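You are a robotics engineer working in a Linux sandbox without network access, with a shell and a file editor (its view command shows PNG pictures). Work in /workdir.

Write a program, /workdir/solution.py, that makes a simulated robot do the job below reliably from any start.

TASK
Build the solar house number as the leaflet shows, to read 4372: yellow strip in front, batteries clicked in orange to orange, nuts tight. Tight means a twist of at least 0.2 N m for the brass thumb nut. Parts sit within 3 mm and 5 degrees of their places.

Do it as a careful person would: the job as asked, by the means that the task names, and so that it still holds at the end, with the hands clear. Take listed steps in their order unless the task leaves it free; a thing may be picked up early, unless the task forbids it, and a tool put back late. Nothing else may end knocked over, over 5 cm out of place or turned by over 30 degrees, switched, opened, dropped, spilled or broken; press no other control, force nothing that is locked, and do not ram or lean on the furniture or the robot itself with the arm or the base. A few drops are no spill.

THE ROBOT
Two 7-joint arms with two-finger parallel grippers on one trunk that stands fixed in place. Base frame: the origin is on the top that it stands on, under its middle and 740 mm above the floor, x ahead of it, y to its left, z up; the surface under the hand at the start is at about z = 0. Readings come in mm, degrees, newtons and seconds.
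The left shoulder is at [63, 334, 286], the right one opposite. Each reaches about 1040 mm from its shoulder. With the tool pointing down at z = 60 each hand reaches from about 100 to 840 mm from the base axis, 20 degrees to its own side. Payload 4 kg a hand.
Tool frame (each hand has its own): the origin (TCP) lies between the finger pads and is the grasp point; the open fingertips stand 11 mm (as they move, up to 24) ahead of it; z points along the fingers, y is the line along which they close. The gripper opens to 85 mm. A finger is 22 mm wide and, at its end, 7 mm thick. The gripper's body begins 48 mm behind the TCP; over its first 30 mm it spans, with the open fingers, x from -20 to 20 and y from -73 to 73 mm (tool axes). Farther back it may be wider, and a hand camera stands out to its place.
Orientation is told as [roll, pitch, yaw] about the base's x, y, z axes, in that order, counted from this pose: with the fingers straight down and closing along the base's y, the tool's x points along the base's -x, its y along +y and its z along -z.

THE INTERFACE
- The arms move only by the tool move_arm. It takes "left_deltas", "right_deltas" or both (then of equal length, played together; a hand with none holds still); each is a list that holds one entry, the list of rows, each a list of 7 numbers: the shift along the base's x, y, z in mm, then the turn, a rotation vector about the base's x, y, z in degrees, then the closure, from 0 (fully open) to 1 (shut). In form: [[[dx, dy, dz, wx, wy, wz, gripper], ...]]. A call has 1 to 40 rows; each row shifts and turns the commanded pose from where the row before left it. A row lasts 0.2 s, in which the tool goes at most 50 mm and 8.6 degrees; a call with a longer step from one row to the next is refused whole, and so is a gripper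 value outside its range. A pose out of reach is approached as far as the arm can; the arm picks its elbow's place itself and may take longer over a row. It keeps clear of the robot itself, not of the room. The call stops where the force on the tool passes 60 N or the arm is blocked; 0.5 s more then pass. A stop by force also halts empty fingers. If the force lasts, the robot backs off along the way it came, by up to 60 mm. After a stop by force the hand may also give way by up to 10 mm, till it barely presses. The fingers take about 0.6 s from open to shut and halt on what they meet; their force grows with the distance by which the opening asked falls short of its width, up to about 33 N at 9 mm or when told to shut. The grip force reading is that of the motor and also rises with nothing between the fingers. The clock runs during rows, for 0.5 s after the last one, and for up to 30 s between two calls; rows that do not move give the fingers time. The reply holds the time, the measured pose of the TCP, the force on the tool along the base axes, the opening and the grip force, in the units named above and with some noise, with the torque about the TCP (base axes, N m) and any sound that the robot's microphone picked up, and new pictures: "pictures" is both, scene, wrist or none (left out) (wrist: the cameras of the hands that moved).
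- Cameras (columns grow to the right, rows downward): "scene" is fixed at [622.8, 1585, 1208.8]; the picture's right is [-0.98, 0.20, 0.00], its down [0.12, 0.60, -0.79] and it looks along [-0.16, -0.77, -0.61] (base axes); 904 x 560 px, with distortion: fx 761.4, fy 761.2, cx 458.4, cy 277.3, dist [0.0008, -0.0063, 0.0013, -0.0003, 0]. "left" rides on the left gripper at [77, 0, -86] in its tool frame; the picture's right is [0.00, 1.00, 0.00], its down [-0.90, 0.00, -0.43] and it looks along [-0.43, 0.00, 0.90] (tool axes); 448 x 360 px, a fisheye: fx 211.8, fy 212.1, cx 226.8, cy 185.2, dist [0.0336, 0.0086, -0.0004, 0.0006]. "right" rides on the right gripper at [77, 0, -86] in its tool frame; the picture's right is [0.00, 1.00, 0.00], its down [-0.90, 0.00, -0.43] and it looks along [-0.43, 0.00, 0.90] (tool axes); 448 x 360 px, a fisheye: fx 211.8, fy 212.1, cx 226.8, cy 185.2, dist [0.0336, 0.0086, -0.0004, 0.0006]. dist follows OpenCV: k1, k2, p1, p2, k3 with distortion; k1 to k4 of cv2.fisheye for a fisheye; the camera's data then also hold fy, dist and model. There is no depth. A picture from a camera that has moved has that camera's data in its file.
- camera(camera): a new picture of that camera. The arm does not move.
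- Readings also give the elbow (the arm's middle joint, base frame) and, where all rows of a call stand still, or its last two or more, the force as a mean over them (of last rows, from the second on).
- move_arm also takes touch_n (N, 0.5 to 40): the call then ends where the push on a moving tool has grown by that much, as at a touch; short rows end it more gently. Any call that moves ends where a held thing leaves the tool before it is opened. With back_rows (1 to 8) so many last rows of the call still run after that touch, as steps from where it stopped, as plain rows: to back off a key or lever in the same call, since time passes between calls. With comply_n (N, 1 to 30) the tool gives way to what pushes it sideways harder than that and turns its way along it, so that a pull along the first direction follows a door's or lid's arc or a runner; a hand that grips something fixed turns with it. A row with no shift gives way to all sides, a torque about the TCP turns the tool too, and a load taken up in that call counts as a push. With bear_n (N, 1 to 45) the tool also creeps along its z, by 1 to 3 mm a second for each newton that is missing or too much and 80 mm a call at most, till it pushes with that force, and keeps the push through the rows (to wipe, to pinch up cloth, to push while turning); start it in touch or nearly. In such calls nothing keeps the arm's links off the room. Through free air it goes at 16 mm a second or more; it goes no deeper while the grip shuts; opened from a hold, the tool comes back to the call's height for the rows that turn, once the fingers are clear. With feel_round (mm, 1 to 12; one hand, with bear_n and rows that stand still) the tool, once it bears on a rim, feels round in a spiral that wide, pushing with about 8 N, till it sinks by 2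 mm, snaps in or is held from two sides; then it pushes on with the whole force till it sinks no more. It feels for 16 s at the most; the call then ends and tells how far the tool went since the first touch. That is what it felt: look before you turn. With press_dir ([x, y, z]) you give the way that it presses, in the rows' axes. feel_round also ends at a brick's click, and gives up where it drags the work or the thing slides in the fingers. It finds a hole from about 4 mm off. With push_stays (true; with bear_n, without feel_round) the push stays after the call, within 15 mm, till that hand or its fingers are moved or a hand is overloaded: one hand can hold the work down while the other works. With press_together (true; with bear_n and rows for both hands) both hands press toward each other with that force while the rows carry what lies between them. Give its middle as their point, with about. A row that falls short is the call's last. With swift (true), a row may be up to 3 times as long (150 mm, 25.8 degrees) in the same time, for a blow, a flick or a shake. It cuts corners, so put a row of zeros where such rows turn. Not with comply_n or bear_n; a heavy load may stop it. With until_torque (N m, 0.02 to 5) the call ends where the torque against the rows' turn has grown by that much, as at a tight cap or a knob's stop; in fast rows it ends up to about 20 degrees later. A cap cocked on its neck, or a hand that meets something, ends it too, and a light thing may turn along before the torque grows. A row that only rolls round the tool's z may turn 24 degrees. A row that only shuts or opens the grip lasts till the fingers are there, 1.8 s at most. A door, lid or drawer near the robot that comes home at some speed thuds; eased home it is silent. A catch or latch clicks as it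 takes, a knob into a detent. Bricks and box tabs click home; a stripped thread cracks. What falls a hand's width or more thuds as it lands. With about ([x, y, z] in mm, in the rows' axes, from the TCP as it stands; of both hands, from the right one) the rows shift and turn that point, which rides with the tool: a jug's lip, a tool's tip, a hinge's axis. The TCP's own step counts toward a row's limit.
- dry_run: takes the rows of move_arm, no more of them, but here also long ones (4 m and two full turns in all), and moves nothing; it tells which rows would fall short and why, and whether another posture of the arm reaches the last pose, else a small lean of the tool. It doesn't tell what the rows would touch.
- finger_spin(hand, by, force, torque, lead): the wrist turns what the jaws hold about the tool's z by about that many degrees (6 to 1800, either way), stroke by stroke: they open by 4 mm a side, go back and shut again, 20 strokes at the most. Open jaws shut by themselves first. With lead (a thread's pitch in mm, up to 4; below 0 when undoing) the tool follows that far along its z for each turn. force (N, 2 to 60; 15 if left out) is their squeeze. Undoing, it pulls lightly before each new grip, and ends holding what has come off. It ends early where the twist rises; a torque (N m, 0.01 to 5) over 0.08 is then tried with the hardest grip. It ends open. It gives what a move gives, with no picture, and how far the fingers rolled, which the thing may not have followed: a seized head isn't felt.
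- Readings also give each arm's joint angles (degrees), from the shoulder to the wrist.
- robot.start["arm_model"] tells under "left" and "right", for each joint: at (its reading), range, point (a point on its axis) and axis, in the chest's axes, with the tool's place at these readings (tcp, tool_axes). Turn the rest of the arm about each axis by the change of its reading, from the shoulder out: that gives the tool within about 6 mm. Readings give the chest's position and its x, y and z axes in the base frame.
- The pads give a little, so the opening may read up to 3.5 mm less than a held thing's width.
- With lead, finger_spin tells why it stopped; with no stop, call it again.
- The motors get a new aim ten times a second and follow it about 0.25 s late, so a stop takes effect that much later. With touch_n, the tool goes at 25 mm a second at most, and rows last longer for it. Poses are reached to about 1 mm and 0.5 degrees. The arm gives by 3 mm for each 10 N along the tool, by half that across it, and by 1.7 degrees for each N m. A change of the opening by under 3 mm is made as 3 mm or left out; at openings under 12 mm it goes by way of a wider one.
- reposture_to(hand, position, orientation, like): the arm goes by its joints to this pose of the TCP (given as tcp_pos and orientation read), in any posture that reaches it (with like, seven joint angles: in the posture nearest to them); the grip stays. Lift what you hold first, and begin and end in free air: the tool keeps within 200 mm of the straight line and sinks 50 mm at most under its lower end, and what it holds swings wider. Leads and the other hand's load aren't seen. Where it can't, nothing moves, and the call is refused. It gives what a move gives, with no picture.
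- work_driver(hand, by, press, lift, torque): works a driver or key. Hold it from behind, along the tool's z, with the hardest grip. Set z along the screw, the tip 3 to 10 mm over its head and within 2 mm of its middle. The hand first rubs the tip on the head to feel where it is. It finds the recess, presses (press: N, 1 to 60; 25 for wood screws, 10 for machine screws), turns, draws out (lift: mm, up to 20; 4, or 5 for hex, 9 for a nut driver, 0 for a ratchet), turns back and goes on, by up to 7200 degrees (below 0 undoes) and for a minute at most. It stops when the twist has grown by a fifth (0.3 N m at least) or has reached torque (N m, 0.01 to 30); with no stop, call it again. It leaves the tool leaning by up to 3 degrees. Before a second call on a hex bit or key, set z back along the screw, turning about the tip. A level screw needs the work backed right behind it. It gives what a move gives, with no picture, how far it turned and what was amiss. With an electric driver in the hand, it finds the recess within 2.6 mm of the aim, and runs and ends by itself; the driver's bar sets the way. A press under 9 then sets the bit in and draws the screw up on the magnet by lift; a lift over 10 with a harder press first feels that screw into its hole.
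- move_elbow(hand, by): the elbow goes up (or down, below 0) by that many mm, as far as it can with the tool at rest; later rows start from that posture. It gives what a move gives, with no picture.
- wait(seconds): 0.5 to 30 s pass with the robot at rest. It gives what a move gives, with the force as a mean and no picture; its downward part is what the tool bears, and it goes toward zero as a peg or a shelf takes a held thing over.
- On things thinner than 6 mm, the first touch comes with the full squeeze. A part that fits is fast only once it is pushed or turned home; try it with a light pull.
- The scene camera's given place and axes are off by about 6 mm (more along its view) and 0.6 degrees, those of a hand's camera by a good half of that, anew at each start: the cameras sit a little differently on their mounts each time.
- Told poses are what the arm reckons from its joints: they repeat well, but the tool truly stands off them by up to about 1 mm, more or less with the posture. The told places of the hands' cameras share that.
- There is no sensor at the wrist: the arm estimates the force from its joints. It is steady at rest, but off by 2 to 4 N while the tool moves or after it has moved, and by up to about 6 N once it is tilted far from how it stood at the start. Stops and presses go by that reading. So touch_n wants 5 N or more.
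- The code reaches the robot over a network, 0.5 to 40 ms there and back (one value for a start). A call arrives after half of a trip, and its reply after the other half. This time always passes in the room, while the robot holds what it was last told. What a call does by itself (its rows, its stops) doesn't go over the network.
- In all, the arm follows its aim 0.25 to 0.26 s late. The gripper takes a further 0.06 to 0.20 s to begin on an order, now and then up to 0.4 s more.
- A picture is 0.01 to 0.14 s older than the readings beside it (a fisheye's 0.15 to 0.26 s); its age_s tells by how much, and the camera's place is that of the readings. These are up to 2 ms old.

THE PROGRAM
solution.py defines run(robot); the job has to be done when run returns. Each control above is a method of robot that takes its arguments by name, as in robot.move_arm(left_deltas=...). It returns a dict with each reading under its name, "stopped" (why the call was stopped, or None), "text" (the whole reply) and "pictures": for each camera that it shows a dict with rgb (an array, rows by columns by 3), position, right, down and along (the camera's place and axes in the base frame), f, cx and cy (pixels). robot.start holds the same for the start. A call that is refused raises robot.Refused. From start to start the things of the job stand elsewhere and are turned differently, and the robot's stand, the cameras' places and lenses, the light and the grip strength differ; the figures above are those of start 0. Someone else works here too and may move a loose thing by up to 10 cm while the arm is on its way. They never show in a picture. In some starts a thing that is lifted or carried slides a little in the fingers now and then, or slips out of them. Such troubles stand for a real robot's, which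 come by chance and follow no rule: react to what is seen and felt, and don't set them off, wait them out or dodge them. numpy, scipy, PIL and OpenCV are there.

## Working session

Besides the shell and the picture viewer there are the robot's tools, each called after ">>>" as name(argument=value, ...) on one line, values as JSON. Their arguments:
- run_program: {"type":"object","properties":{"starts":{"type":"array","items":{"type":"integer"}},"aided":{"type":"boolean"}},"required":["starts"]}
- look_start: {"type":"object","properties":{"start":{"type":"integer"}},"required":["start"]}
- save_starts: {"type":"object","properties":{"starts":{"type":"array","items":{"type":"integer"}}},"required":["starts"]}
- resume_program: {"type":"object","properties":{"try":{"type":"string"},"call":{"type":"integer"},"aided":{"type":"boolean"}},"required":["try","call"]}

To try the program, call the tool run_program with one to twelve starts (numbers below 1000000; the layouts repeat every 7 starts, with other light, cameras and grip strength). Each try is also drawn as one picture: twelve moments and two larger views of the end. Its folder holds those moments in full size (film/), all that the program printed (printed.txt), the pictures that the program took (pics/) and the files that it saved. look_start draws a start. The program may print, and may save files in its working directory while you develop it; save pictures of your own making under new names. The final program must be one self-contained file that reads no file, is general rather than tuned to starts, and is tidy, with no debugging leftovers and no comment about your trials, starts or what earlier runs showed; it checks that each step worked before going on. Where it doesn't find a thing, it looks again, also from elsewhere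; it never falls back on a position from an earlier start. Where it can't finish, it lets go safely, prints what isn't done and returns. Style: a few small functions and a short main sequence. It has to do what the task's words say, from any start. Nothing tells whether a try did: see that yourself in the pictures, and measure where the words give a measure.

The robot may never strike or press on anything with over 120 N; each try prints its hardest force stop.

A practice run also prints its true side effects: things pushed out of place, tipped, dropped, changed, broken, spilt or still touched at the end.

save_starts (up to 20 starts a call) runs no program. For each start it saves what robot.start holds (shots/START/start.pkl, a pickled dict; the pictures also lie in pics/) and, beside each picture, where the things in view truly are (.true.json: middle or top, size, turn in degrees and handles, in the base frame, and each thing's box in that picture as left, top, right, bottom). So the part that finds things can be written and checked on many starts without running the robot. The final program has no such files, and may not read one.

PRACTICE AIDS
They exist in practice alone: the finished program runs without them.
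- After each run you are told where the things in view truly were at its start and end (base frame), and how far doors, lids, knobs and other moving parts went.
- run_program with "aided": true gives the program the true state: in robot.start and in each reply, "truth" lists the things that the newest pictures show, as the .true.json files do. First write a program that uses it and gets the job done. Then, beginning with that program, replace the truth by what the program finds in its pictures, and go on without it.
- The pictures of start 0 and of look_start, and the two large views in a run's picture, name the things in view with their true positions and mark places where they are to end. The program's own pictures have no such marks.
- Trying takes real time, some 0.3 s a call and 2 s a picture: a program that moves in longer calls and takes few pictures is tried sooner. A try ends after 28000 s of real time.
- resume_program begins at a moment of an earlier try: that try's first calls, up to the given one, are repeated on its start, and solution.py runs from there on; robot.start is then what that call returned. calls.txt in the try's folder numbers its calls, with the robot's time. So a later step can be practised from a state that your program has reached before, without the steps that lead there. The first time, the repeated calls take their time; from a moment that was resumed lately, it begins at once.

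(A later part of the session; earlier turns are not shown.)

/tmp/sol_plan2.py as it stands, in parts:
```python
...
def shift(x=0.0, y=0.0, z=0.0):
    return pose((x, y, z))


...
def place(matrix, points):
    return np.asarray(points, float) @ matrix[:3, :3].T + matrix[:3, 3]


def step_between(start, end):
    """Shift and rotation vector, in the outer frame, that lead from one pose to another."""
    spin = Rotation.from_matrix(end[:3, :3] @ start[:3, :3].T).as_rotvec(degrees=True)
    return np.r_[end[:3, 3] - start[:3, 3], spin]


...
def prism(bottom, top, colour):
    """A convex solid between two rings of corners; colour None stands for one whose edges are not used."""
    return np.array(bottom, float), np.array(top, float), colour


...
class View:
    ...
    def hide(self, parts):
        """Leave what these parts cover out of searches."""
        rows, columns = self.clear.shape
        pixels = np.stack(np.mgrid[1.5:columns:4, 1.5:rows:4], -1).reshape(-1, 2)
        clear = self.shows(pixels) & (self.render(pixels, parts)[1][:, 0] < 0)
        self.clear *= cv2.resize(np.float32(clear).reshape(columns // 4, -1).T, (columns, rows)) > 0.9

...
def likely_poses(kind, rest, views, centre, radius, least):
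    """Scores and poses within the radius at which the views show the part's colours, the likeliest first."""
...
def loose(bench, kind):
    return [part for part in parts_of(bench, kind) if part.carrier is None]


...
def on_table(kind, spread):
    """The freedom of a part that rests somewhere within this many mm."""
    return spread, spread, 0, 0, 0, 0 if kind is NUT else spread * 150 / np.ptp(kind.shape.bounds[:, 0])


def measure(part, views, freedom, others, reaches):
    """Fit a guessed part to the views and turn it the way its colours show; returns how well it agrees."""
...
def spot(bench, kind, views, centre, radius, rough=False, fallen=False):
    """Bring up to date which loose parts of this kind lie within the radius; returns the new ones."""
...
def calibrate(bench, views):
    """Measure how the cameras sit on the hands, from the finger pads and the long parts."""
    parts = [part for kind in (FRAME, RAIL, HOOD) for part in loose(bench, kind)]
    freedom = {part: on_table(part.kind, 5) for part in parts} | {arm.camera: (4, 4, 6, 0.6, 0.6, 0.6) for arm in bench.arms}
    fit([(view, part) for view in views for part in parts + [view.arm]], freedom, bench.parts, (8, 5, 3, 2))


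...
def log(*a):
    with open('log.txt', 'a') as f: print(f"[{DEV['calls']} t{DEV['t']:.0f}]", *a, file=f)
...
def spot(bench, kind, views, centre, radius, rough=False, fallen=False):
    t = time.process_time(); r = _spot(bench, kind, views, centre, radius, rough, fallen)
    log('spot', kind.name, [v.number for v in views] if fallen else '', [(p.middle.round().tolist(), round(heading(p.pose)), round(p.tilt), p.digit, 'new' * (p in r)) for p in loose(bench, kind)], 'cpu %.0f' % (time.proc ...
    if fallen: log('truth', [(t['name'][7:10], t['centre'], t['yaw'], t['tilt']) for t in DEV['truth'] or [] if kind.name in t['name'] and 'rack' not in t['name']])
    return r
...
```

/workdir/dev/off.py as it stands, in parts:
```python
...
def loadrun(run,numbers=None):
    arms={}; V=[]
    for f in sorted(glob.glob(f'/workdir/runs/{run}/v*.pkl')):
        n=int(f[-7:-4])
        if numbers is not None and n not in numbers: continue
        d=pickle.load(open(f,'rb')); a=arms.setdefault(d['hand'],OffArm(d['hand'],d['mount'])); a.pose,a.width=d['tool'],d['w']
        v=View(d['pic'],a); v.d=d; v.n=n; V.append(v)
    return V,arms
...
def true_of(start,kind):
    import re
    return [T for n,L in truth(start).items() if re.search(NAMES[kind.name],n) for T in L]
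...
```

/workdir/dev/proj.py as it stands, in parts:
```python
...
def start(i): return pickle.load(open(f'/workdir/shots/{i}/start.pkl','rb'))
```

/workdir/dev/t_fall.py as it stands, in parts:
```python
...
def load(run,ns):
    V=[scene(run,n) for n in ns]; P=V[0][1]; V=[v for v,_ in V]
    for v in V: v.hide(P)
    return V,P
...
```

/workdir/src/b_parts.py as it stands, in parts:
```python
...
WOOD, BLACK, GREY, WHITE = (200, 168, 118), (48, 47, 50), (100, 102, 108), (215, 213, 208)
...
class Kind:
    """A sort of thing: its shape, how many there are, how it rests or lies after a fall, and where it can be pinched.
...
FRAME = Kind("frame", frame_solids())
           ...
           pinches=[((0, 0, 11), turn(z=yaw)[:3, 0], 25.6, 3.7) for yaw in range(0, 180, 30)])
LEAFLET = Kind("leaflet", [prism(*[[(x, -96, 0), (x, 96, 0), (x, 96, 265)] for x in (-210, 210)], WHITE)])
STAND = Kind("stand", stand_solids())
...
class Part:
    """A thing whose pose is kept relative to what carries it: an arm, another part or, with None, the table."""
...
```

```bash
cd /workdir; cat dev/hooks.py dev/lg.sh dev/lg2.sh dev/refit.py dev/ed.py; ls runs
```

```text
# ---- development hooks
import pickle, time, os
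np.set_printoptions(precision=2, suppress=True, linewidth=220)
DEV = dict(n=0, t=0, calls=0, truth=None)
def log(*a):
    with open('log.txt', 'a') as f: print(f"[{DEV['calls']} t{DEV['t']:.0f}]", *a, file=f)
_read = Arm.read
def _dev_read(self, reply):
    DEV['t'] = reply['time_s']
    if reply is not self.robot.start: DEV['calls'] += 1
    if reply.get('truth'): DEV['truth'] = reply['truth']
    extra = [l for l in reply['text'].split('\n') if l and not l.startswith(('left', 'right', 'chest', 'time_s', 'truth', 'stopped', 'picture'))]
    if reply is not self.robot.start and (reply['stopped'] or extra):
        log('  reply', self.hand, np.array(reply[self.hand + '_tcp_pos']), 'f', reply[self.hand + '_ft_force'], 'tq', reply[self.hand + '_ft_torque'], 'w', reply[self.hand + '_grip_width'], '|', str(reply['stopped'])[:110], '|', ' / '.join(extra)[:300])
    _read(self, reply)
Arm.read = _dev_read
_view = View.__init__
def _dev_view(self, picture, arm):
    _view(self, picture, arm)
    DEV['n'] += 1; self.number = DEV['n']
    b = DEV.get('bench')
    def cname(c): return None if c is None else (c.hand if isinstance(c, Arm) else b.parts.index(c) if c in b.parts else None)
    state = [(p.kind.name, p.local, cname(p.carrier), p.pose) for p in b.parts] if b else []
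    pic = dict(picture); pic['rgb'] = np.array(pic['rgb'])
    pickle.dump(dict(pic=pic, truth=arm.reply.get('truth'), tool=arm.pose, w=float(arm.width), hand=arm.hand, mount=arm.camera.local, state=state, joints=arm.joints, t=DEV['t']), open(f'v{self.number:03d}.pkl', 'wb'))
View.__init__ = _dev_view
_bench = Bench.__init__
def _dev_bench(self, robot):
    DEV['bench'] = self; _bench(self, robot)
Bench.__init__ = _dev_bench
def _dev_setback(self, *a):
    Exception.__init__(self, *a); log('SETBACK', *a)
Setback.__init__ = _dev_setback
_route = Bench.route
def _dev_route(self, arm, goal, c):
    t = time.process_time(); r = _route(self, arm, goal, c)
    log('route', arm.hand, arm.joints.round(), '->', goal.round(), 'c', c, 'vias', len(r) - 1, 'cpu %.1f' % (time.process_time() - t)); return r
Bench.route = _dev_route
def _true(part):
    """Error against the truth, where the aided run tells it."""
    T = [t for t in DEV['truth'] or [] if part.kind.name in t['name'] and 'rack' not in t['name']]
    if not T or not isinstance(part, Part): return ''
    sh = part.kind.shape; c = place(part.pose, [0, 0, {'frame': 64.5, 'rail': 11, 'hood': 12, 'tile': 45, 'battery': 0, 'nut': 8}.get(part.kind.name, 0)])
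    t = min(T, key=lambda t: np.linalg.norm(c - t['centre'])); R = turn(z=t['yaw'])[:3, :3]
    return 'err %s yaw %.1f tilt %s' % (((c - t['centre']) @ R).round(1), (heading(part.pose) - t['yaw'] + 90) % 180 - 90, t['tilt'])
_fit = fit
def fit(pairs, freedom, others, reaches=(6, 3, 2)):
    before = {p: p.local for p in freedom}; r = _fit(pairs, freedom, others, reaches)
    if reaches not in ((9, 5, 3, 2), (8, 6, 4, 3, 2, 1.3)) and (len({v for v, _ in pairs}) == 1 or len(freedom) > 1):
        log('fit v%d' % pairs[0][0].number, ' ; '.join('%s %.2f d%s %s' % (p.kind.name if p.kind else 'cam', r.get(p, -1), step_between(before[p], p.local).round(1), _true(p) if p.kind else '') for p in freedom))
    return r
_spot = spot
def spot(bench, kind, views, centre, radius, rough=False, fallen=False):
    t = time.process_time(); r = _spot(bench, kind, views, centre, radius, rough, fallen)
    log('spot', kind.name, [v.number for v in views] if fallen else '', [(p.middle.round().tolist(), round(heading(p.pose)), round(p.tilt), p.digit, 'new' * (p in r)) for p in loose(bench, kind)], 'cpu %.0f' % (time.process_time() - t))
    if fallen: log('truth', [(t['name'][7:10], t['centre'], t['yaw'], t['tilt']) for t in DEV['truth'] or [] if kind.name in t['name'] and 'rack' not in t['name']])
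    return r
_carry_out = carry_out
def carry_out(bench, step):
    log('=====', step.name); return _carry_out(bench, step)
_pick = pick
def pick(bench, part, arm, grip, width, posture):
    log('pick', part.kind.name, arm.hand, 'lean %.0f' % np.degrees(np.arccos(np.clip(-(part.pose @ grip)[2, 2], -1, 1))), posture.round()); return _pick(bench, part, arm, grip, width, posture)
_touch = Arm.touch_down
def _dev_touch(self, target, force, *a):
    e = (self.pose - target)[:2, 3]; r = _touch(self, target, force, *a); log('touch', force, 'height %.2f' % r, 'aside before', e, 'after', (self.pose - target)[:2, 3], 'f', self.force); return r
Arm.touch_down = _dev_touch
_track_load = track_load
def track_load(bench, view):
    before = view.arm.load.local; _track_load(bench, view); d = step_between(before, view.arm.load.local)
    if np.abs(d).max() > 1.5: log('SLID', d.round(1), _true(view.arm.load))
_play = Arm.play
def _dev_play(self, steps, **options):
    _play(self, steps, **options)
    if self.load and self.load.kind is NUT and self.pose[2, 3] < 150: log('   nutmove', list(options), self.pose[:3, 3], 'q7 %.0f' % self.joints[6], 'f', self.force, self.reply[self.hand + '_ft_torque'])
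Arm.play = _dev_play
#!/bin/bash
# lg.sh run_start [grep pattern]: compact log
sed -e 's/  */ /g; s/\[ /[/g; s/ \]/]/g; s/stopped in row \([0-9]*\) ([a-z]* hand): the force on the tool changed by as much as was asked[^|]*/touch@\1 /; s/-0\. /0 /g; s/\([0-9]\)\. /\1 /g; s/\.\]/]/g; s/ tq \[[^]]*\]//' /workdir/runs/$1/log.txt | grep -E "${2:-.}" | cut -c1-${3:-200}
#!/bin/bash
/workdir/dev/lg.sh $1 "X3|SETBACK|=====|pick|spot [a-z]* \[[0-9]|SLID|touch [0-9]|$4" 400 | sed -E "s/\(\[([-0-9]+)\.0, ([-0-9]+)\.0, ([-0-9]+)\.0\], (-?[0-9]+), ([0-9]+), '?([0-9]|None)'?, ''\),? ?//g; s/ aside before.*//; s/\.0([],) ])/\1/g; s/, None, 'new'//g; s/ cpu [0-9.]*//; s/spot ([a-z]*) \[([0-9]*)[^]]*\]/spot \1 v\2/" | awk "/===== $2/{p=1} p" | head -${3:-40} | cut -c1-200
"""Offline re-run of the tracking fits on saved views."""
import sys; sys.path.insert(0,'/workdir/dev'); from off import *
KINDS={k.name:k for k in (FRAME,RAIL,HOOD,TILE,BATTERY,NUT,LEAFLET,STAND,WALL)}
def scene(run,n):
    d=pickle.load(open(f'/workdir/runs/{run}/v{n:03d}.pkl','rb')); a=OffArm(d['hand'],d['mount']); a.pose,a.width=d['tool'],d['w']
    P=[Part(KINDS[k],l) for k,l,c,_ in d['state']]
    for p,(k,l,c,W) in zip(P,d['state']):
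        if isinstance(c,str): p.carrier=a; a.load=p
        elif c is not None: p.carrier=P[c]
    v=View(d['pic'],a); v.d=d; v.n=n
    return v,P
def err(v,p):
    T=[t for t in v.d['truth'] or [] if p.kind.name in t['name'] and 'rack' not in t['name']]
    if not T: return np.full(4,np.nan)
    c=place(p.pose,[0,0,{'frame':64.5,'rail':11,'hood':12,'tile':45,'battery':0,'nut':8}.get(p.kind.name,0)])
    t=min(T,key=lambda t:np.linalg.norm(c-t['centre'])); return np.r_[(c-t['centre'])@turn(z=t['yaw'])[:3,:3],(heading(p.pose)-t['yaw']+90)%180-90]
def picture(v,p,P,S=2,reach=2):
    im=draw(v,[],S); m=match_edges(v,p,P,reach); px=v.pixels(place(v.body(p)[1],m[0])); e=((px-m[1])*m[2]).sum(1)
    for u,w,ee in zip(px,m[3],e): cv2.circle(im,tuple(np.int32(((u+.5)*S-.5)*16)),24,(0,255,0) if w>0 and abs(ee)<1.3 else (0,0,255) if w>0 else (255,0,0),-1,cv2.LINE_AA,4)
    return im
def sub(path, pairs):
    s=open(path).read()
    for a,b in pairs:
        assert s.count(a)==1,(path,a,s.count(a))
        s=s.replace(a,b)
    open(path,'w').write(s)
def between(path,a,b,new):
    s=open(path).read(); i=s.index(a); j=s.index(b,i) if b else len(s)
    open(path,'w').write(s[:i]+new+s[j:])
002_start4
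003_start4
004_start2
005_start0
005_start11
005_start4
005_start9
006_start5
007_start4
008_start4
009_start4
010_start4
011_start4
012_start4
013_start4
014_start4
015_start4
016_start20
016_start21
016_start22
016_start23
016_start24
016_start25
016_start26
016_start27
016_start28
016_start29
016_start30
016_start31
017_start20
017_start21
017_start22
017_start23
017_start24
017_start25
017_start26
018_start2
018_start3
018_start5
019_start1
019_start2
019_start3
019_start5
020_start0
020_start1
020_start2
020_start4
020_start5
020_start6
021_start2
022_start10
022_start11
022_start12
022_start13
022_start7
022_start8
022_start9
023_start100
023_start101
023_start102
023_start103
023_start104
023_start105
023_start108
023_start110
023_start98
023_start99
```

```bash
cd /workdir; cat dev/off.py; cat dev/t_find.py | head -60; dev/lg.sh 023_start102 | head -40
```

```text
"""Offline loader: exec the sources, load saved views."""
import sys,pickle,glob,time,json,os
for _f in sorted(glob.glob('/workdir/src/*.py')): exec(compile(open(_f).read(),_f,'exec'))
np.set_printoptions(precision=2,suppress=True,linewidth=200)
class OffArm:
    def __init__(s,hand,mount): s.hand=hand; s.camera=Part(None,mount,s); s.load=s.kind=None
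def loadrun(run,numbers=None):
    arms={}; V=[]
    for f in sorted(glob.glob(f'/workdir/runs/{run}/v*.pkl')):
        n=int(f[-7:-4])
        if numbers is not None and n not in numbers: continue
        d=pickle.load(open(f,'rb')); a=arms.setdefault(d['hand'],OffArm(d['hand'],d['mount'])); a.pose,a.width=d['tool'],d['w']
        v=View(d['pic'],a); v.d=d; v.n=n; V.append(v)
    return V,arms
def truth(start):
    out={}
    for f in sorted(glob.glob(f'/workdir/shots/*/pics/*.true.json')):
        if int(f.split('/')[3])%7!=start%7: continue
        for t in json.load(open(f))['things']:
            L=out.setdefault(t['name'],[])
            if not any(np.hypot(*(u[:2,3]-t['centre'][:2]))<10 for u in L): L.append(shift(*t['centre'][:2])@turn(z=t['yaw']))
    return out
NAMES=dict(frame='frame',rail='rail',hood='hood',tile='tile$',battery='battery',nut='nut',leaflet='leaflet')
def true_of(start,kind):
    import re
    return [T for n,L in truth(start).items() if re.search(NAMES[kind.name],n) for T in L]
def draw(v,parts,S=2,ms=()):
    im=cv2.resize(np.clip(v.image[:,:,::-1],0,255).astype(np.uint8),None,fx=S,fy=S,interpolation=cv2.INTER_CUBIC)
    for p in parts:
        sh,T=v.body(p); o=place(inverse(T),v.camera[:3,3]); fa=sh.normals@o>sh.offsets
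        E=sh.edges[fa[sh.edges[:,2]]!=fa[sh.edges[:,3]]]; C=place(T,sh.corners); t=np.linspace(0,1,12)[:,None]
        for e in E: cv2.polylines(im,[np.int32(np.clip((v.pixels(C[e[0]]*(1-t)+C[e[1]]*t)+.5)*S-.5,-1e4,1e4)*16)],False,(0,255,0),1,cv2.LINE_AA,4)
    for m in ms:
        for u,w in zip(m[1],m[3]): cv2.circle(im,tuple(np.int32(((u+.5)*S-.5)*16)),20,(0,0,255) if w>0 else (255,0,0),-1,cv2.LINE_AA,4)
    return im
def grid(ims,cols,name='m'):
    ims=list(ims); ims+=[ims[0]*0]*(-len(ims)%cols)
    cv2.imwrite(f'/workdir/v/{name}.png',np.vstack([np.hstack(ims[i:i+cols]) for i in range(0,len(ims),cols)]))
from off import *
for s in map(int,sys.argv[1:]):
    V,arms=loadrun(f'017_start{s}'); stand=Part(STAND,shift())
    for v in V: v.hide([stand])
    P=[stand]; C=(300,0,0)
    for k in (FRAME,LEAFLET,HOOD,RAIL,TILE,BATTERY,NUT):
        out=[]; TT=true_of(s,k); new=[]
        for T in likely_poses(k,k.rests[0],V,*((C,600) if k is not LEAFLET else (place(P[1].pose,(0,250,0)),220))):
            p=Part(k,T); sh=fit([(v,p) for v in V],{p:(10,10,0,0,0,0 if k is NUT else 6)},P,(8,6,4,2) if k in (FRAME,LEAFLET) else (5,3,2))[p]; T=p.pose
            r=[resemblance(k,T@turn(z=a),V) for a in (0,180)]
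            e=min((step_between(U,T)[[0,1,5]] for U in TT),key=lambda e:np.hypot(*e[:2])); ok=np.hypot(*e[:2])<(8 if k is not LEAFLET else 30)
            out.append(f"{'OK' if ok else 'x'} {sh:.2f}"+(str(e.round()) if ok and k is LEAFLET else ''))
            if ok:
                if r[1]>r[0] and k is not LEAFLET: p.local=p.local@turn(z=180)
                P.append(p); new.append(p)
        print(s,k.name,' | '.join(out))
        if k is FRAME:
            fr={P[1]:(5,5,0,0,0,2)}; fr.update({a.camera:(4,4,6,.6,.6,.6) for a in arms.values()}); fit([(v,p) for v in V for p in [P[1],v.arm]],fr,P,(8,5,3,2)); C=P[1].pose[:3,3]
        if k is TILE:
            for p in new:
                read_digit(p,V,P); f=sorted(digit_fits(p,V,P).values())[-2:]; name=[n for n,L in truth(s).items() if np.hypot(*(L[0][:2,3]-p.pose[:2,3]))<8][0].split()[1]
                print('   ',name,p.digit,np.round(f,2),end='')
            print()
        for v in V: v.hide(new)
[3 t3] route left [18 36 -25 49 15 98 142] -> [18 36 -25 49 15 98 52] c 30 vias 0 cpu 0.1
[6 t10] route left [19 36 -23 48 14 98 53] -> [18 36 -25 49 15 98 -38] c 30 vias 0 cpu 0.1
[9 t16] route left [20 36 -22 49 13 97 -36] -> [18 36 -25 49 15 98 -128] c 30 vias 0 cpu 0.1
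[13 t24] route right [17 10 42 88 -7 85 -155] -> [17 10 42 88 -7 85 -65] c 30 vias 0 cpu 0.1
[16 t31] route right [15 10 39 88 -6 84 -66] -> [17 10 42 88 -7 85 25] c 30 vias 0 cpu 0.1
[19 t37] route right [15 10 39 88 -6 84 24] -> [17 10 42 88 -7 85 115] c 30 vias 0 cpu 0.1
[22 t44] spot frame [([255.0, -29.0, 64.0], -82, 0, None, 'new')] cpu 5
[22 t44] fit v1 frame 0.88 d[2.8 -1.4 0 0 0 -0.5] err [-1.1 0.1 -0.5] yaw -0.0 tilt 0 ; cam -1.00 d[-5 2.2 9 -0.4 -0.1 0.2] ; cam -1.00 d[1.6 3.6 1 -0.2 -0.1 0.3] 
[22 t44] spot leaflet [] cpu 1
[22 t44] route left [19 36 -24 49 14 97 -127] -> [60 21 0 67 0 92 -144] c 30 vias 0 cpu 0.1
[25 t55] route left [60 21 0 67 0 92 -144] -> [60 21 0 67 0 92 -54] c 30 vias 0 cpu 0.1
[28 t62] route left [59 21 -2 67 1 92 -55] -> [60 21 0 67 0 92 36] c 30 vias 0 cpu 0.1
[31 t69] route left [59 21 -2 67 1 92 35] -> [60 21 0 67 0 92 126] c 30 vias 0 cpu 0.1
[34 t75] spot frame [([258.0, -31.0, 64.0], -83, 0, None, '')] cpu 10
[34 t75] fit v1 frame 0.90 d[-0.2 -0.5 0 0 0 0.1] err [-0.3 -0.4 -0.5] yaw 0.0 tilt 0 ; cam -1.00 d[-0.1 -0.4 0.1 -0.1 0 -0.2] ; cam -1.00 d[0 -0.1 0.1 0 0 -0.1] 
[34 t75] spot leaflet [] cpu 1
[34 t75] route left [58 21 -3 67 1 92 125] -> [25 2 0 91 0 87 116] c 30 vias 0 cpu 0.1
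[37 t92] route left [28 2 3 91 0 88 116] -> [28 2 3 91 0 88 26] c 30 vias 0 cpu 0.1
[40 t99] route left [28 2 4 91 0 88 26] -> [28 2 3 91 0 88 -64] c 30 vias 0 cpu 0.1
[43 t106] route left [29 1 4 91 0 87 -64] -> [28 2 3 91 0 88 -154] c 30 vias 0 cpu 0.1
[46 t112] spot frame [([258.0, -32.0, 64.0], -83, 0, None, '')] cpu 12
[46 t112] fit v1 frame 0.91 d[0 0.1 0 0 0 -0] err [-0.3 -0.4 -0.5] yaw -0.0 tilt 0 ; cam -1.00 d[0 0.1 0 0 0 0] ; cam -1.00 d[0 0 0 0 0 0] 
[46 t112] spot leaflet [] cpu 1
[46 t112] route left [29 2 4 91 0 88 -154] -> [70 26 0 58 0 95 -64] c 30 vias 0 cpu 0.1
[50 t136] route left [70 26 -1 58 0 95 -65] -> [70 26 -1 58 0 95 25] c 30 vias 0 cpu 0.1
[53 t142] route left [69 26 -3 58 2 95 24] -> [70 26 -1 58 0 95 115] c 30 vias 0 cpu 0.1
[56 t149] route left [68 26 -4 58 2 95 114] -> [70 26 -1 58 0 95 205] c 30 vias 0 cpu 0.1
[59 t157] spot frame [([258.0, -32.0, 64.0], -83, 0, None, '')] cpu 17
[59 t157] fit v1 frame 0.92 d[0 0 0 0 0 0] err [-0.2 -0.4 -0.5] yaw 0.0 tilt 0 ; cam -1.00 d[0 -0.1 0 0 0 -0] ; cam -1.00 d[0 0 0 0 0 -0] 
[59 t157] spot leaflet [] cpu 1
[59 t157] SETBACK the frame and the leaflet were not found
```

```bash
cd /workdir; cat dev/t_flip.py; cat dev/fake.py; cat dev/t_rand.py
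```

```text
"""Planner test for fallen parts: t_flip.py layouts..."""
import sys; sys.path.insert(0,'/workdir/dev'); import t_rand; from t_rand import *
for st in map(int,sys.argv[1:]):
  for name,kname,rot in (('tile 4','TILE',(90,0,0)),('tile 4','TILE',(0,90,0)),('tile 4','TILE',(180,0,0)),('tile 4','TILE',(30,0,0)),('nut 1','NUT',(90,0,0)),('nut 1','NUT',(50,0,0)),('nut 1','NUT',(180,0,0))):
    os.makedirs(f'/tmp/w/f{st}',exist_ok=True); os.chdir(f'/tmp/w/f{st}')
    if os.path.exists('log.txt'): os.remove('log.txt')
    G,r,b=setup(st); globals().update({k:v for k,v in G.items() if not k.startswith('__')}); t=time.time(); s=[s for s in STEPS if s.name==name][0]; g=np.random.default_rng(st)
    P=[p for p in loose(b,s.kind) if p.digit==s.digit]; p=P[0]
    for q in P[1:]: b.parts.remove(q)
    if s.kind is NUT:
        for k,z in ((RAIL,106),(HOOD,117)): q=loose(b,k)[0]; b.bare.append(Part(k,q.pose)); q.carrier=b.frame; q.local=shift(z=z)
    b.bare.append(Part(p.kind,p.pose)); c=place(p.pose,(0,75*(s.kind is TILE and rot[0]!=30),0)); w=turn(z=g.uniform(0,360) if rot[0]!=30 else heading(p.pose))@turn(*rot)@shift(*-p.kind.middle); p.local=shift(c[0],c[1],-p.kind.lowest(w))@w
    out='ok'
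    try: carry_out(b,s)
    except Missing as e: out='MISSING %s'%e
    L=open('log.txt').read().split('\n'); print(st,name,rot,c[:2].round(),out,'cpu %.0f'%(time.time()-t),' '.join(re.sub(r'pick (\w)\w+ (\w)\w+ lean ',r'\1\2',l.split('] ',1)[1]).split(' [')[0].replace('SETBACK','!') for l in L if 'pick' in l or 'SETBACK' in l),flush=True)
"""Kinematic stand-in for the robot (no physics, blank pictures) for offline tests of planning."""
import pickle, json, numpy as np
class Fake:
    class Refused(Exception): pass
    def __init__(s, G, start):
        s.G = G; s.start = pickle.load(open(f'/workdir/shots/{start}/start.pkl', 'rb'))
        s.start['truth'] = s.truth = json.load(open(f'/workdir/shots/{start}/pics/000_scene.true.json'))['things']
        s.ch = {h: G['Chain'](s.start['arm_model'][h], s.start['chest position']) for h in G['HANDS']}
        s.q = {h: np.array(s.start[h + '_joint angles']) for h in G['HANDS']}; s.w = {h: 85. for h in G['HANDS']}; s.t = 0; s.hold = {}
    def reply(s, pics=False):
        G = s.G; r = dict(stopped=None, text='', time_s=s.t, pictures=s.start['pictures'])
        for h in s.q:
            T = s.ch[h].frames([s.q[h]])[2][0]
            r.update({h + '_tcp_pos': T[:3, 3].tolist(), h + '_orientation': G['Rotation'].from_matrix((T @ G['TOOL_DOWN'])[:3, :3]).as_euler('xyz', degrees=True).tolist(),
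                      h + '_joint angles': s.q[h].tolist(), h + '_grip_width': s.w[h], h + '_ft_force': [0, 0, 0], h + '_ft_torque': [0, 0, 0]})
        return r
    def move_arm(s, left_deltas=None, right_deltas=None, **k):
        h, rows = ('left', left_deltas[0]) if left_deltas else ('right', right_deltas[0]); T = s.ch[h].frames([s.q[h]])[2][0]; Ts = [T]
        assert len(rows) <= 40
        for r in rows: T = s.G['advance'](T, np.array(r[:6])); Ts.append(T)
        p, ok = s.ch[h].follow(s.q[h][None], Ts)
        if not ok[0]: print('FAKE: move falls short', h, s.q[h].round(), p[0, -1].round())
        s.q[h] = p[0, -1]
        s.w[h] = max(85 * (1 - rows[-1][6]), s.hold.get(h, 0)); s.t += .2 * len(rows) + .5; return s.reply()
    def reposture_to(s, hand, position, orientation, like):
        s.t += np.abs(s.q[hand] - like).max() / 20 + .5; s.q[hand] = np.array(like); return s.reply()
"""Planner-only dry run with the fake robot: t_rand.py seeds... (seeds below 7: the practice layouts)."""
import sys,os,time,re; sys.path.insert(0,'/workdir/dev'); from fake import Fake; import off
SRC=open(os.environ.get("SOL","/workdir/solution.py")).read()
EDGE={0:(-45,578),1:(-45,533),2:(0,684),3:(0,777),4:(0,737),5:(0,787),6:(0,782)}
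def layout(seed):
    if seed<7:
        P=[Part(k,T@k.rests[0]) for k in (FRAME,LEAFLET,HOOD,RAIL,TILE,BATTERY,NUT) for T in off.true_of(seed,k)]
        for p in P:
            if p.kind is TILE: p.digit=dict(four='4',three='3',seven='7',two='2',five='5')[[n for n,L in off.truth(seed).items() if gap(L[0],p.pose)[0]<9][0].split()[1]]
        a,d=EDGE[seed]; return P,turn(z=a-90)@shift(y=d-15)
    g=np.random.default_rng(seed); U=g.uniform
    R=shift(U(400,440),U(-585,-525))@turn(z=135) if g.random()<.3 else shift(U(-40,310),U(-790,-680))@turn(z=90)
    I=inverse(R)
    while 1:
        at=lambda x,y,a:I@shift(U(*x),U(*y))@turn(z=U(-a,a))
        P=[Part(FRAME,at((-10,10),(-485,-425),18)),Part(LEAFLET,at((-150,50),(-235,-150),21)),Part(HOOD,at((350,415),(-480,-350),25)),Part(RAIL,at((-15,15),(-620,-570),18))]
        rack=at((-375,-315),(-635,-395),30); rest=at((240,330),(-670,-470),33)
        for d,(x,y) in zip('43725',((40,55),(78,-55),(-40,55),(-78,-55),(0,-55))): P.append(Part(TILE,rack@shift(x,y,8))); P[-1].digit=d
        P+=[Part(BATTERY,rest@shift(x,0,13)@turn(z=a)) for x,a in ((-42,90),(0,-90),(42,90))]+[Part(NUT,at((300,500),(-685,-440),30)) for _ in range(2)]
        Q=P+[Part(STAND,shift())]
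        pts=lambda p:place(p.pose,np.stack(np.meshgrid(*[np.linspace(*p.kind.shape.bounds[:,i],n) for i,n in enumerate((12,3,2))]),-1).reshape(-1,3))
        if all(b.kind.shape.distance(place(inverse(b.pose),pts(a))).min()>(32 if NUT in (a.kind,b.kind) else 15) for a in P for b in Q if a is not b and not (a.kind is b.kind is not NUT)): return P,I@shift(y=-15)
def setup(seed):
    G={}; exec(SRC,G); globals().update({k:v for k,v in G.items() if not k.startswith('__')})
    r=Fake(G,seed%7); b=Bench(r); P,W=layout(seed); b.parts+=P; b.frame=P[0]; wall=Part(WALL,W); b.parts.append(wall); b.floor=ABOVE_PARTS
    for arm in b.arms: arm.reach(shift(z=60)@arm.pose); choose_parking(arm,wall)
    for n in ('track_loose','track_load','track_frame'): G[n]=lambda *a:None
    Arm.look=lambda s:None; Arm.touch_down=lambda s,T,*f:(s.reach(T),0)[1]; G['resemblance']=lambda *a:1
    def fpick(bench,part,arm,grip,width,posture):
        g=Arm.grip; Arm.grip=lambda s,w:g(s,w or width); r.hold[arm.hand]=0
        try: G['_p'](bench,part,arm,grip,width,posture)
        finally: Arm.grip=g
    def finspect(bench,kind,point):
        new=[p for p in G['GONE'] if p.kind is kind]; bench.parts+=new; G['GONE']=[p for p in G['GONE'] if p not in new]; return []
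    _f=G['forget']; G['GONE']=[]; G['forget']=lambda b,p:(G['GONE'].append(p),_f(b,p)); G['inspect']=finspect
    G['_p']=G['pick']; G['pick']=fpick; r.finger_spin=lambda **k:(r.w.update({k['hand']:38}),dict(r.reply(),stopped='torque asked for'))[1]
    return G,r,b
if __name__=='__main__':
  for st in map(int,sys.argv[1:]):
    os.makedirs(f'/tmp/w/{st}',exist_ok=True); os.chdir(f'/tmp/w/{st}')
    if os.path.exists('log.txt'): os.remove('log.txt')
    G,r,b=setup(st); t=time.time()
    try:
        for s in STEPS: carry_out(b,s)
    except Missing as e: print('MISSING',s.name,e,[p.pose[:2,3].round().tolist() for p in loose(b,s.kind) if p.digit==s.digit])
    L=open('log.txt').read().split('\n'); print('seed',st,'cpu %.0f'%(time.time()-t),'robot %.0f'%r.t,'frame',b.frame.pose[:2,3].round(),round(heading(b.frame.pose)))
    print('   ',' '.join(re.sub(r'pick (\w)\w+ (\w)\w+ lean ',r'\1\2',l.split('] ',1)[1]).split(' [')[0].replace('SETBACK','!') for l in L if 'pick' in l or 'SETBACK' in l),flush=True)
```

```bash
cd /workdir; export OMP_NUM_THREADS=1 OPENBLAS_NUM_THREADS=1
python3 - <<'E'
import sys; sys.path.insert(0,'dev'); from ed import *
sub('src/b_parts.py',[('''LEAFLET = Kind("leaflet", [prism(*[[(x, -96, 0), (x, 96, 0), (x, 96, 265)] for x in (-210, 210)], WHITE)])''',
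'''LEAFLET = Kind("leaflet", [prism(*[[(x, -96, 4), (x, -93, 2), (x, 57, 263), (x, 54, 265)] for x in (-210, 210)], WHITE),
                           prism(*[[(x, -85, 0), (x, 96, 0), (x, 55, 245)] for x in (-170, 170)], None)])''')])
E
cat > dev/t_leaf.py <<'E'
import sys; sys.path.insert(0,'/workdir/dev'); from refit import *
class B: pass
for run in sys.argv[1:]:
    V,arms=loadrun(run,range(1,9)); b=B(); b.parts=[Part(STAND,shift())]; b.arms=list(arms.values()); b.lost={}
    spot(b,FRAME,V,(300,0),650,rough=True)
    if not loose(b,FRAME): print(run,'no frame'); continue
    f=loose(b,FRAME)[0]; calibrate(b,V); c=place(f.pose,(0,250,0)); s=int(run.split('start')[1]); T=true_of(s,LEAFLET)[0]
    for v in V: v.hide(b.parts)
    out=[]
    for sc,g in likely_poses(LEAFLET,shift(),V,c,250,0.5):
        p=Part(LEAFLET,g); sh=measure(p,V,on_table(LEAFLET,8),b.parts,(12,8,5)); out.append('%.2f %.2f %s'%(sc,sh,step_between(T,p.pose)[[0,1,5]].round()))
    print(run,' | '.join(out),flush=True)
E
(python3 dev/t_leaf.py 023_start{98,99,100,101,102,103,104,105,108,110} > /tmp/l1.txt &  python3 dev/t_leaf.py 022_start{7,8,9,10,11,12,13} 017_start2{0,1,2,3,4,5,6} > /tmp/l2.txt; wait); cat /tmp/l1.txt /tmp/l2.txt
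```

```text
023_start98 1.60 0.98 [-0.  1. -0.] | 0.86 0.07 [178. 138. -26.] | 0.78 0.17 [ -68. -199.   64.]
023_start99 1.38 0.99 [-0.  0. -0.] | 0.57 0.07 [  79. -209.  102.] | 0.56 0.09 [167. 158. -59.]
023_start100 1.54 0.95 [-1. -0.  0.] | 0.75 0.17 [ 94. 216. -59.]
023_start101 1.20 0.92 [-2.  1.  0.] | 0.83 0.00 [ 224. -364.    3.] | 0.54 0.12 [  69. -221.   68.]
023_start102 1.55 0.98 [-0.  0.  0.] | 0.70 0.16 [ 58. 217. -26.] | 0.61 0.07 [  26. -225.   33.]
023_start103 1.25 0.88 [-0.  0. -0.] | 0.75 0.14 [  45. -233.   42.]
023_start104 1.37 0.94 [-0. -0. -0.] | 0.90 0.02 [ 232. -383.    1.] | 0.57 0.12 [  77. -215.   38.]
023_start105 1.55 0.88 [-2. -1. -0.] | 0.80 0.04 [152. 126. -24.] | 0.66 0.19 [ -67. -210.   64.]
023_start108 1.34 0.92 [-1. -0.  0.] | 0.71 0.10 [ 239. -373.   -7.] | 0.66 0.14 [  76. -195.   76.] | 0.53 0.31 [175. 138. -70.]
023_start110 1.21 0.88 [-0. -0. -0.] | 0.67 0.14 [  55. -220.   51.]
022_start7 1.57 0.98 [-1. -0. -0.] | 0.83 0.12 [167. 132. -25.] | 0.67 0.25 [ -64. -210.   64.]
022_start8 1.36 0.99 [-0.  0. -0.] | 0.62 0.38 [  32. -212.   71.] | 0.52 0.14 [148. 191. -43.]
022_start9 1.56 0.91 [-1.  0.  0.] | 0.87 0.14 [ 82. 213. -55.]
022_start10 1.26 0.98 [-2.  0.  0.] | 0.94 0.05 [ 273. -359.   34.] | 0.61 0.05 [  44. -224.   61.] | 0.53 0.15 [186. 130. -67.]
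022_start11 1.53 0.98 [-0.  0.  0.] | 0.75 0.12 [ 43. 216. -19.] | 0.54 0.08 [ -37. -222.   -7.] | 0.50 0.06 [ 228. -242.  -38.]
022_start12 1.26 0.83 [-0.  0. -0.] | 0.69 0.14 [  48. -217.   50.]
022_start13 1.29 0.94 [-0.  1. -0.] | 0.75 0.00 [ 256. -421.   -8.] | 0.64 0.19 [  78. -210.   40.]
017_start20 1.35 0.97 [-1. -0. -0.] | 0.69 0.08 [ 178. -440.  -28.] | 0.60 0.17 [  66. -214.   29.]
017_start21 1.59 0.92 [-2.  0. -0.] | 0.85 0.08 [178. 138. -24.] | 0.76 0.17 [ -63. -203.   65.]
017_start22 1.33 0.96 [-0. -1. -0.] | 0.64 0.15 [  -8. -213.   55.]
017_start23 1.52 0.94 [-1.  0.  0.] | 0.73 0.11 [ 80. 204. -48.]
017_start24 1.49 0.91 [-1. -0.  0.] | 0.83 0.00 [ 278. -316.    2.] | 0.53 0.16 [172. 142. -74.] | 0.52 0.10 [  54. -219.   65.]
017_start25 1.54 0.99 [-0.  0.  0.] | 0.75 0.26 [ 43. 232. -15.] | 0.60 0.05 [  31. -221.   34.]
017_start26 1.15 0.91 [-0.  0. -0.] | 0.72 0.04 [  37. -234.   55.] | 0.61 0.00 [ 251. -361.    2.]
```

```bash
cd /workdir; dev/lg.sh 023_start99 "route|SETBACK|=====|X3|pick" 150 | awk '/no free way/{n++} n<2' | tail -32; echo; dev/lg.sh 023_start98 "route|SETBACK|=====|X3|pick" 150 | awk '/no free way/{n++} n<2' | tail -22
```

```text
[729 t1883] route right [-155 14 33 131 24 60 -52] -> [49 -2 0 142 -49 50 -114] c 20 vias -1 cpu 5.4
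[729 t1883] route right [-155 14 33 131 24 60 -52] -> [49 -2 0 142 -49 50 -114] c 12 vias 2 cpu 4.3
[734 t1911] route right [42 -2 -7 142 -49 50 -114] -> [72 34 0 94 -15 85 68] c 30 vias 1 cpu 0.1
[739 t1924] route right [72 34 0 94 -14 85 68] -> [10 -15 0 97 0 99 0] c 30 vias 0 cpu 0.1
[741 t1939] route left [-107 9 4 74 -1 97 1] -> [-61 48 0 67 -34 78 39] c 30 vias 0 cpu 0.1
[743 t1944] route left [-62 48 -1 66 -34 78 39] -> [-29 22 0 107 31 20 93] c 30 vias 1 cpu 0.2
[746 t1950] route left [-30 22 -2 107 32 20 92] -> [-18 44 0 59 22 79 27] c 30 vias 0 cpu 0.1
[749 t1956] route left [-17 44 1 59 22 79 27] -> [-48 53 0 41 -14 91 51] c 30 vias 0 cpu 0.1
[751 t1959] route left [-48 53 -2 41 -12 91 50] -> [-40 46 0 71 -39 64 24] c 30 vias 1 cpu 0.1
[754 t1968] route left [-41 46 -1 71 -38 64 24] -> [-5 35 0 84 37 39 70] c 30 vias 1 cpu 0.1
[757 t1974] route left [-4 35 1 84 36 39 70] -> [-12 47 0 52 8 74 19] c 30 vias 0 cpu 0.1
[759 t1978] route left [-12 46 1 52 8 73 19] -> [-24 58 0 28 -15 93 -19] c 30 vias 0 cpu 0.1
[761 t1982] route left [-24 58 0 28 -15 94 -19] -> [83 8 0 122 9 29 59] c 30 vias 1 cpu 0.2
[765 t1995] route left [81 8 -2 122 10 29 58] -> [103 38 0 71 22 85 31] c 30 vias 1 cpu 0.1
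[768 t2000] route left [102 38 -2 70 23 85 30] -> [-110 9 0 74 0 97 0] c 30 vias -1 cpu 2.2
[768 t2000] route left [102 38 -2 70 23 85 30] -> [-110 9 0 74 0 97 0] c 20 vias 1 cpu 1.0
[773 t2016] route right [10 -15 0 97 0 99 0] -> [-6 1 0 134 -21 75 -39] c 30 vias 1 cpu 0.1
[776 t2020] route right [-2 1 5 134 -21 75 -38] -> [56 19 0 110 -6 85 -9] c 30 vias 0 cpu 0.1
[778 t2025] route right [56 19 -1 110 -6 86 -10] -> [10 -15 0 97 0 99 0] c 30 vias 0 cpu 0.1
[779 t2034] route left [-104 9 7 74 -1 97 2] -> [-76 59 0 38 -30 100 -4] c 30 vias 0 cpu 0.1
[781 t2037] route left [-76 59 -1 38 -30 100 -4] -> [-46 20 0 112 2 13 -137] c 30 vias 1 cpu 0.1
[786 t2048] route left [-43 20 3 112 -3 13 -132] -> [-20 57 0 50 31 90 -64] c 30 vias 1 cpu 0.1
[789 t2054] route left [-20 57 0 50 31 90 -64] -> [-37 47 0 51 11 86 -48] c 30 vias 0 cpu 0.1
[791 t2056] route left [-37 47 1 51 10 86 -47] -> [-164 36 13 95 15 78 -89] c 30 vias 1 cpu 0.2
[795 t2067] route left [-161 36 18 96 12 77 -87] -> [-110 9 0 74 0 97 0] c 30 vias 0 cpu 0.1
[797 t2073] route right [10 -15 0 96 0 99 0] -> [-163 47 65 98 -7 61 -1] c 30 vias -1 cpu 4.4
[797 t2073] route right [10 -15 0 96 0 99 0] -> [-163 47 65 98 -7 61 -1] c 20 vias -1 cpu 4.4
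[797 t2073] route right [10 -15 0 96 0 99 0] -> [-163 47 65 98 -7 61 -1] c 12 vias 1 cpu 1.7
[802 t2095] route right [-163 46 65 98 -7 61 -2] -> [87 27 -16 95 -26 50 -137] c 30 vias -1 cpu 5.3
[802 t2095] route right [-163 46 65 98 -7 61 -2] -> [87 27 -16 95 -26 50 -137] c 20 vias -1 cpu 4.0
[802 t2095] route right [-163 46 65 98 -7 61 -2] -> [87 27 -16 95 -26 50 -137] c 12 vias -1 cpu 5.5
[802 t2095] route right [-163 46 65 98 -7 61 -2] -> [87 27 -16 95 -26 50 -137] c 6 vias -1 cpu 4.4

[505 t1032] route right [68 45 0 77 -30 92 -37] -> [-26 -61 -107 87 -11 71 -70] c 12 vias -1 cpu 3.9
[505 t1032] route right [68 45 0 77 -30 92 -37] -> [-26 -61 -107 87 -11 71 -70] c 6 vias -1 cpu 3.9
[505 t1032] SETBACK no free way for the arm
[512 t1060] route right [71 41 0 81 -27 87 -38] -> [-10 -15 0 97 0 99 0] c 30 vias 0 cpu 0.1
[514 t1065] route left [-107 9 5 74 -1 97 1] -> [-138 11 35 141 16 60 -96] c 30 vias 0 cpu 0.1
[517 t1072] route left [-134 11 40 141 15 60 -95] -> [101 41 -12 80 19 94 108] c 30 vias 2 cpu 2.5
[524 t1092] route left [101 41 -12 80 19 93 108] -> [54 34 0 93 -7 87 94] c 30 vias 1 cpu 0.3
[527 t1097] route left [55 34 1 94 -7 87 94] -> [13 -10 0 142 -32 70 -41] c 30 vias 0 cpu 0.1
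[531 t1106] pick nut left lean 0 [93 29 0 88 0 63 -117]
[532 t1133] route left [14 -10 1 142 -32 70 -42] -> [93 29 0 88 0 63 -117] c 30 vias 0 cpu 0.1
[540 t1146] route left [93 29 0 88 0 63 -118] -> [16 24 18 98 -8 60 -59] c 30 vias 1 cpu 0.1
[570 t1342] ===== nut 2
[570 t1342] X3 mode side
[570 t1342] pick nut left lean 45 [42 19 0 130 -35 69 -25]
[571 t1354] route left [-13 26 -23 98 12 58 57] -> [42 19 0 130 -35 69 -25] c 30 vias 1 cpu 0.1
[579 t1368] route left [41 19 -2 130 -34 68 -25] -> [19 -43 -105 125 3 61 -91] c 30 vias 0 cpu 0.1
[588 t1386] X3 laid side [15.22 128.76 10.69]
[588 t1386] route left [18 -45 -104 124 1 60 -88] -> [-141 15 27 134 12 63 -98] c 30 vias 2 cpu 1.8
[594 t1401] route left [-142 15 26 134 12 64 -98] -> [-13 -53 -97 96 -24 101 14] c 30 vias -1 cpu 3.9
[594 t1401] route left [-142 15 26 134 12 64 -98] -> [-13 -53 -97 96 -24 101 14] c 20 vias -1 cpu 3.5
[594 t1401] route left [-142 15 26 134 12 64 -98] -> [-13 -53 -97 96 -24 101 14] c 12 vias -1 cpu 3.6
[594 t1401] route left [-142 15 26 134 12 64 -98] -> [-13 -53 -97 96 -24 101 14] c 6 vias -1 cpu 3.6
```

```bash
cd /workdir; python3 - <<'E'
import re,glob,numpy as np
for f in sorted(glob.glob('runs/02[0-3]*/log.txt'))+sorted(glob.glob('runs/019*/log.txt')):
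    Q=[np.array(m.group(2).split(),float) for l in open(f) for m in [re.search(r'route (\w+) \[.*?\] -> \[(.*?)\]',l)] if m]
    P=[np.array(m.group(2).split(),float) for l in open(f) for m in [re.search(r'pick (.*?)\[(.*?)\]',l)] if m]
    if not P: continue
    Q=np.array(Q);P=np.array(P)
    print(f[5:-8].ljust(13),len(P),'picks q1',P[:,0].min(),P[:,0].max(),'q2',P[:,1].min(),'q3',abs(P[:,2]).max(),'| all q1',Q[:,0].min(),Q[:,0].max(),'q2',Q[:,1].min(),'q3',abs(Q[:,2]).max())
E
python3 - <<'E'
import pickle
s=pickle.load(open('/workdir/shots/0/start.pkl','rb')); print(s['arm_model']['left']['range'])
E
```

```text
020_start0    12 picks q1 -21.0 93.0 q2 11.0 q3 0.0 | all q1 -110.0 93.0 q2 -21.0 q3 75.0
020_start1    15 picks q1 -42.0 131.0 q2 2.0 q3 0.0 | all q1 -110.0 131.0 q2 -15.0 q3 22.0
020_start2    15 picks q1 -44.0 100.0 q2 -7.0 q3 0.0 | all q1 -137.0 100.0 q2 -20.0 q3 44.0
020_start4    4 picks q1 -11.0 77.0 q2 -8.0 q3 32.0 | all q1 -152.0 138.0 q2 -38.0 q3 76.0
020_start5    11 picks q1 -88.0 80.0 q2 -3.0 q3 0.0 | all q1 -134.0 80.0 q2 -15.0 q3 31.0
020_start6    11 picks q1 -77.0 79.0 q2 -7.0 q3 0.0 | all q1 -137.0 79.0 q2 -15.0 q3 36.0
022_start10   9 picks q1 -67.0 79.0 q2 2.0 q3 0.0 | all q1 -112.0 144.0 q2 -11.0 q3 32.0
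022_start11   7 picks q1 -67.0 78.0 q2 -1.0 q3 0.0 | all q1 -151.0 117.0 q2 -20.0 q3 69.0
022_start12   9 picks q1 -80.0 75.0 q2 -3.0 q3 0.0 | all q1 -121.0 140.0 q2 -18.0 q3 77.0
022_start13   9 picks q1 -74.0 79.0 q2 -7.0 q3 0.0 | all q1 -126.0 148.0 q2 -16.0 q3 33.0
022_start7    8 picks q1 -21.0 91.0 q2 7.0 q3 0.0 | all q1 -110.0 116.0 q2 -39.0 q3 73.0
022_start8    9 picks q1 -42.0 98.0 q2 14.0 q3 16.0 | all q1 -110.0 106.0 q2 -15.0 q3 25.0
022_start9    8 picks q1 -48.0 98.0 q2 -7.0 q3 0.0 | all q1 -115.0 147.0 q2 -17.0 q3 75.0
023_start100  25 picks q1 -55.0 100.0 q2 0.0 q3 44.0 | all q1 -161.0 102.0 q2 -28.0 q3 98.0
023_start101  28 picks q1 -150.0 81.0 q2 2.0 q3 83.0 | all q1 -150.0 97.0 q2 -41.0 q3 102.0
023_start103  24 picks q1 -87.0 77.0 q2 4.0 q3 13.0 | all q1 -139.0 97.0 q2 -4.0 q3 65.0
023_start104  6 picks q1 -68.0 -32.0 q2 -7.0 q3 0.0 | all q1 -134.0 46.0 q2 -10.0 q3 34.0
023_start105  3 picks q1 -15.0 -5.0 q2 26.0 q3 0.0 | all q1 -110.0 98.0 q2 -20.0 q3 68.0
023_start108  4 picks q1 -63.0 -15.0 q2 4.0 q3 0.0 | all q1 -149.0 50.0 q2 -16.0 q3 21.0
023_start110  13 picks q1 -95.0 -21.0 q2 7.0 q3 12.0 | all q1 -122.0 75.0 q2 -5.0 q3 39.0
023_start98   21 picks q1 -25.0 93.0 q2 2.0 q3 75.0 | all q1 -141.0 101.0 q2 -61.0 q3 107.0
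023_start99   11 picks q1 -111.0 77.0 q2 -0.0 q3 36.0 | all q1 -164.0 103.0 q2 -15.0 q3 65.0
019_start1    9 picks q1 -42.0 75.0 q2 19.0 q3 0.0 | all q1 -110.0 76.0 q2 -15.0 q3 22.0
019_start2    15 picks q1 -44.0 100.0 q2 -6.0 q3 0.0 | all q1 -110.0 100.0 q2 -21.0 q3 44.0
019_start3    15 picks q1 -67.0 108.0 q2 2.0 q3 48.0 | all q1 -110.0 108.0 q2 -15.0 q3 48.0
019_start5    10 picks q1 -88.0 80.0 q2 -3.0 q3 0.0 | all q1 -135.0 80.0 q2 -36.0 q3 32.0
[[-175.0, 175.0], [-126.0, 126.0], [-175.0, 175.0], [2.0, 145.0], [-175.0, 175.0], [-117.0, 117.0], [-175.0, 175.0]]
```

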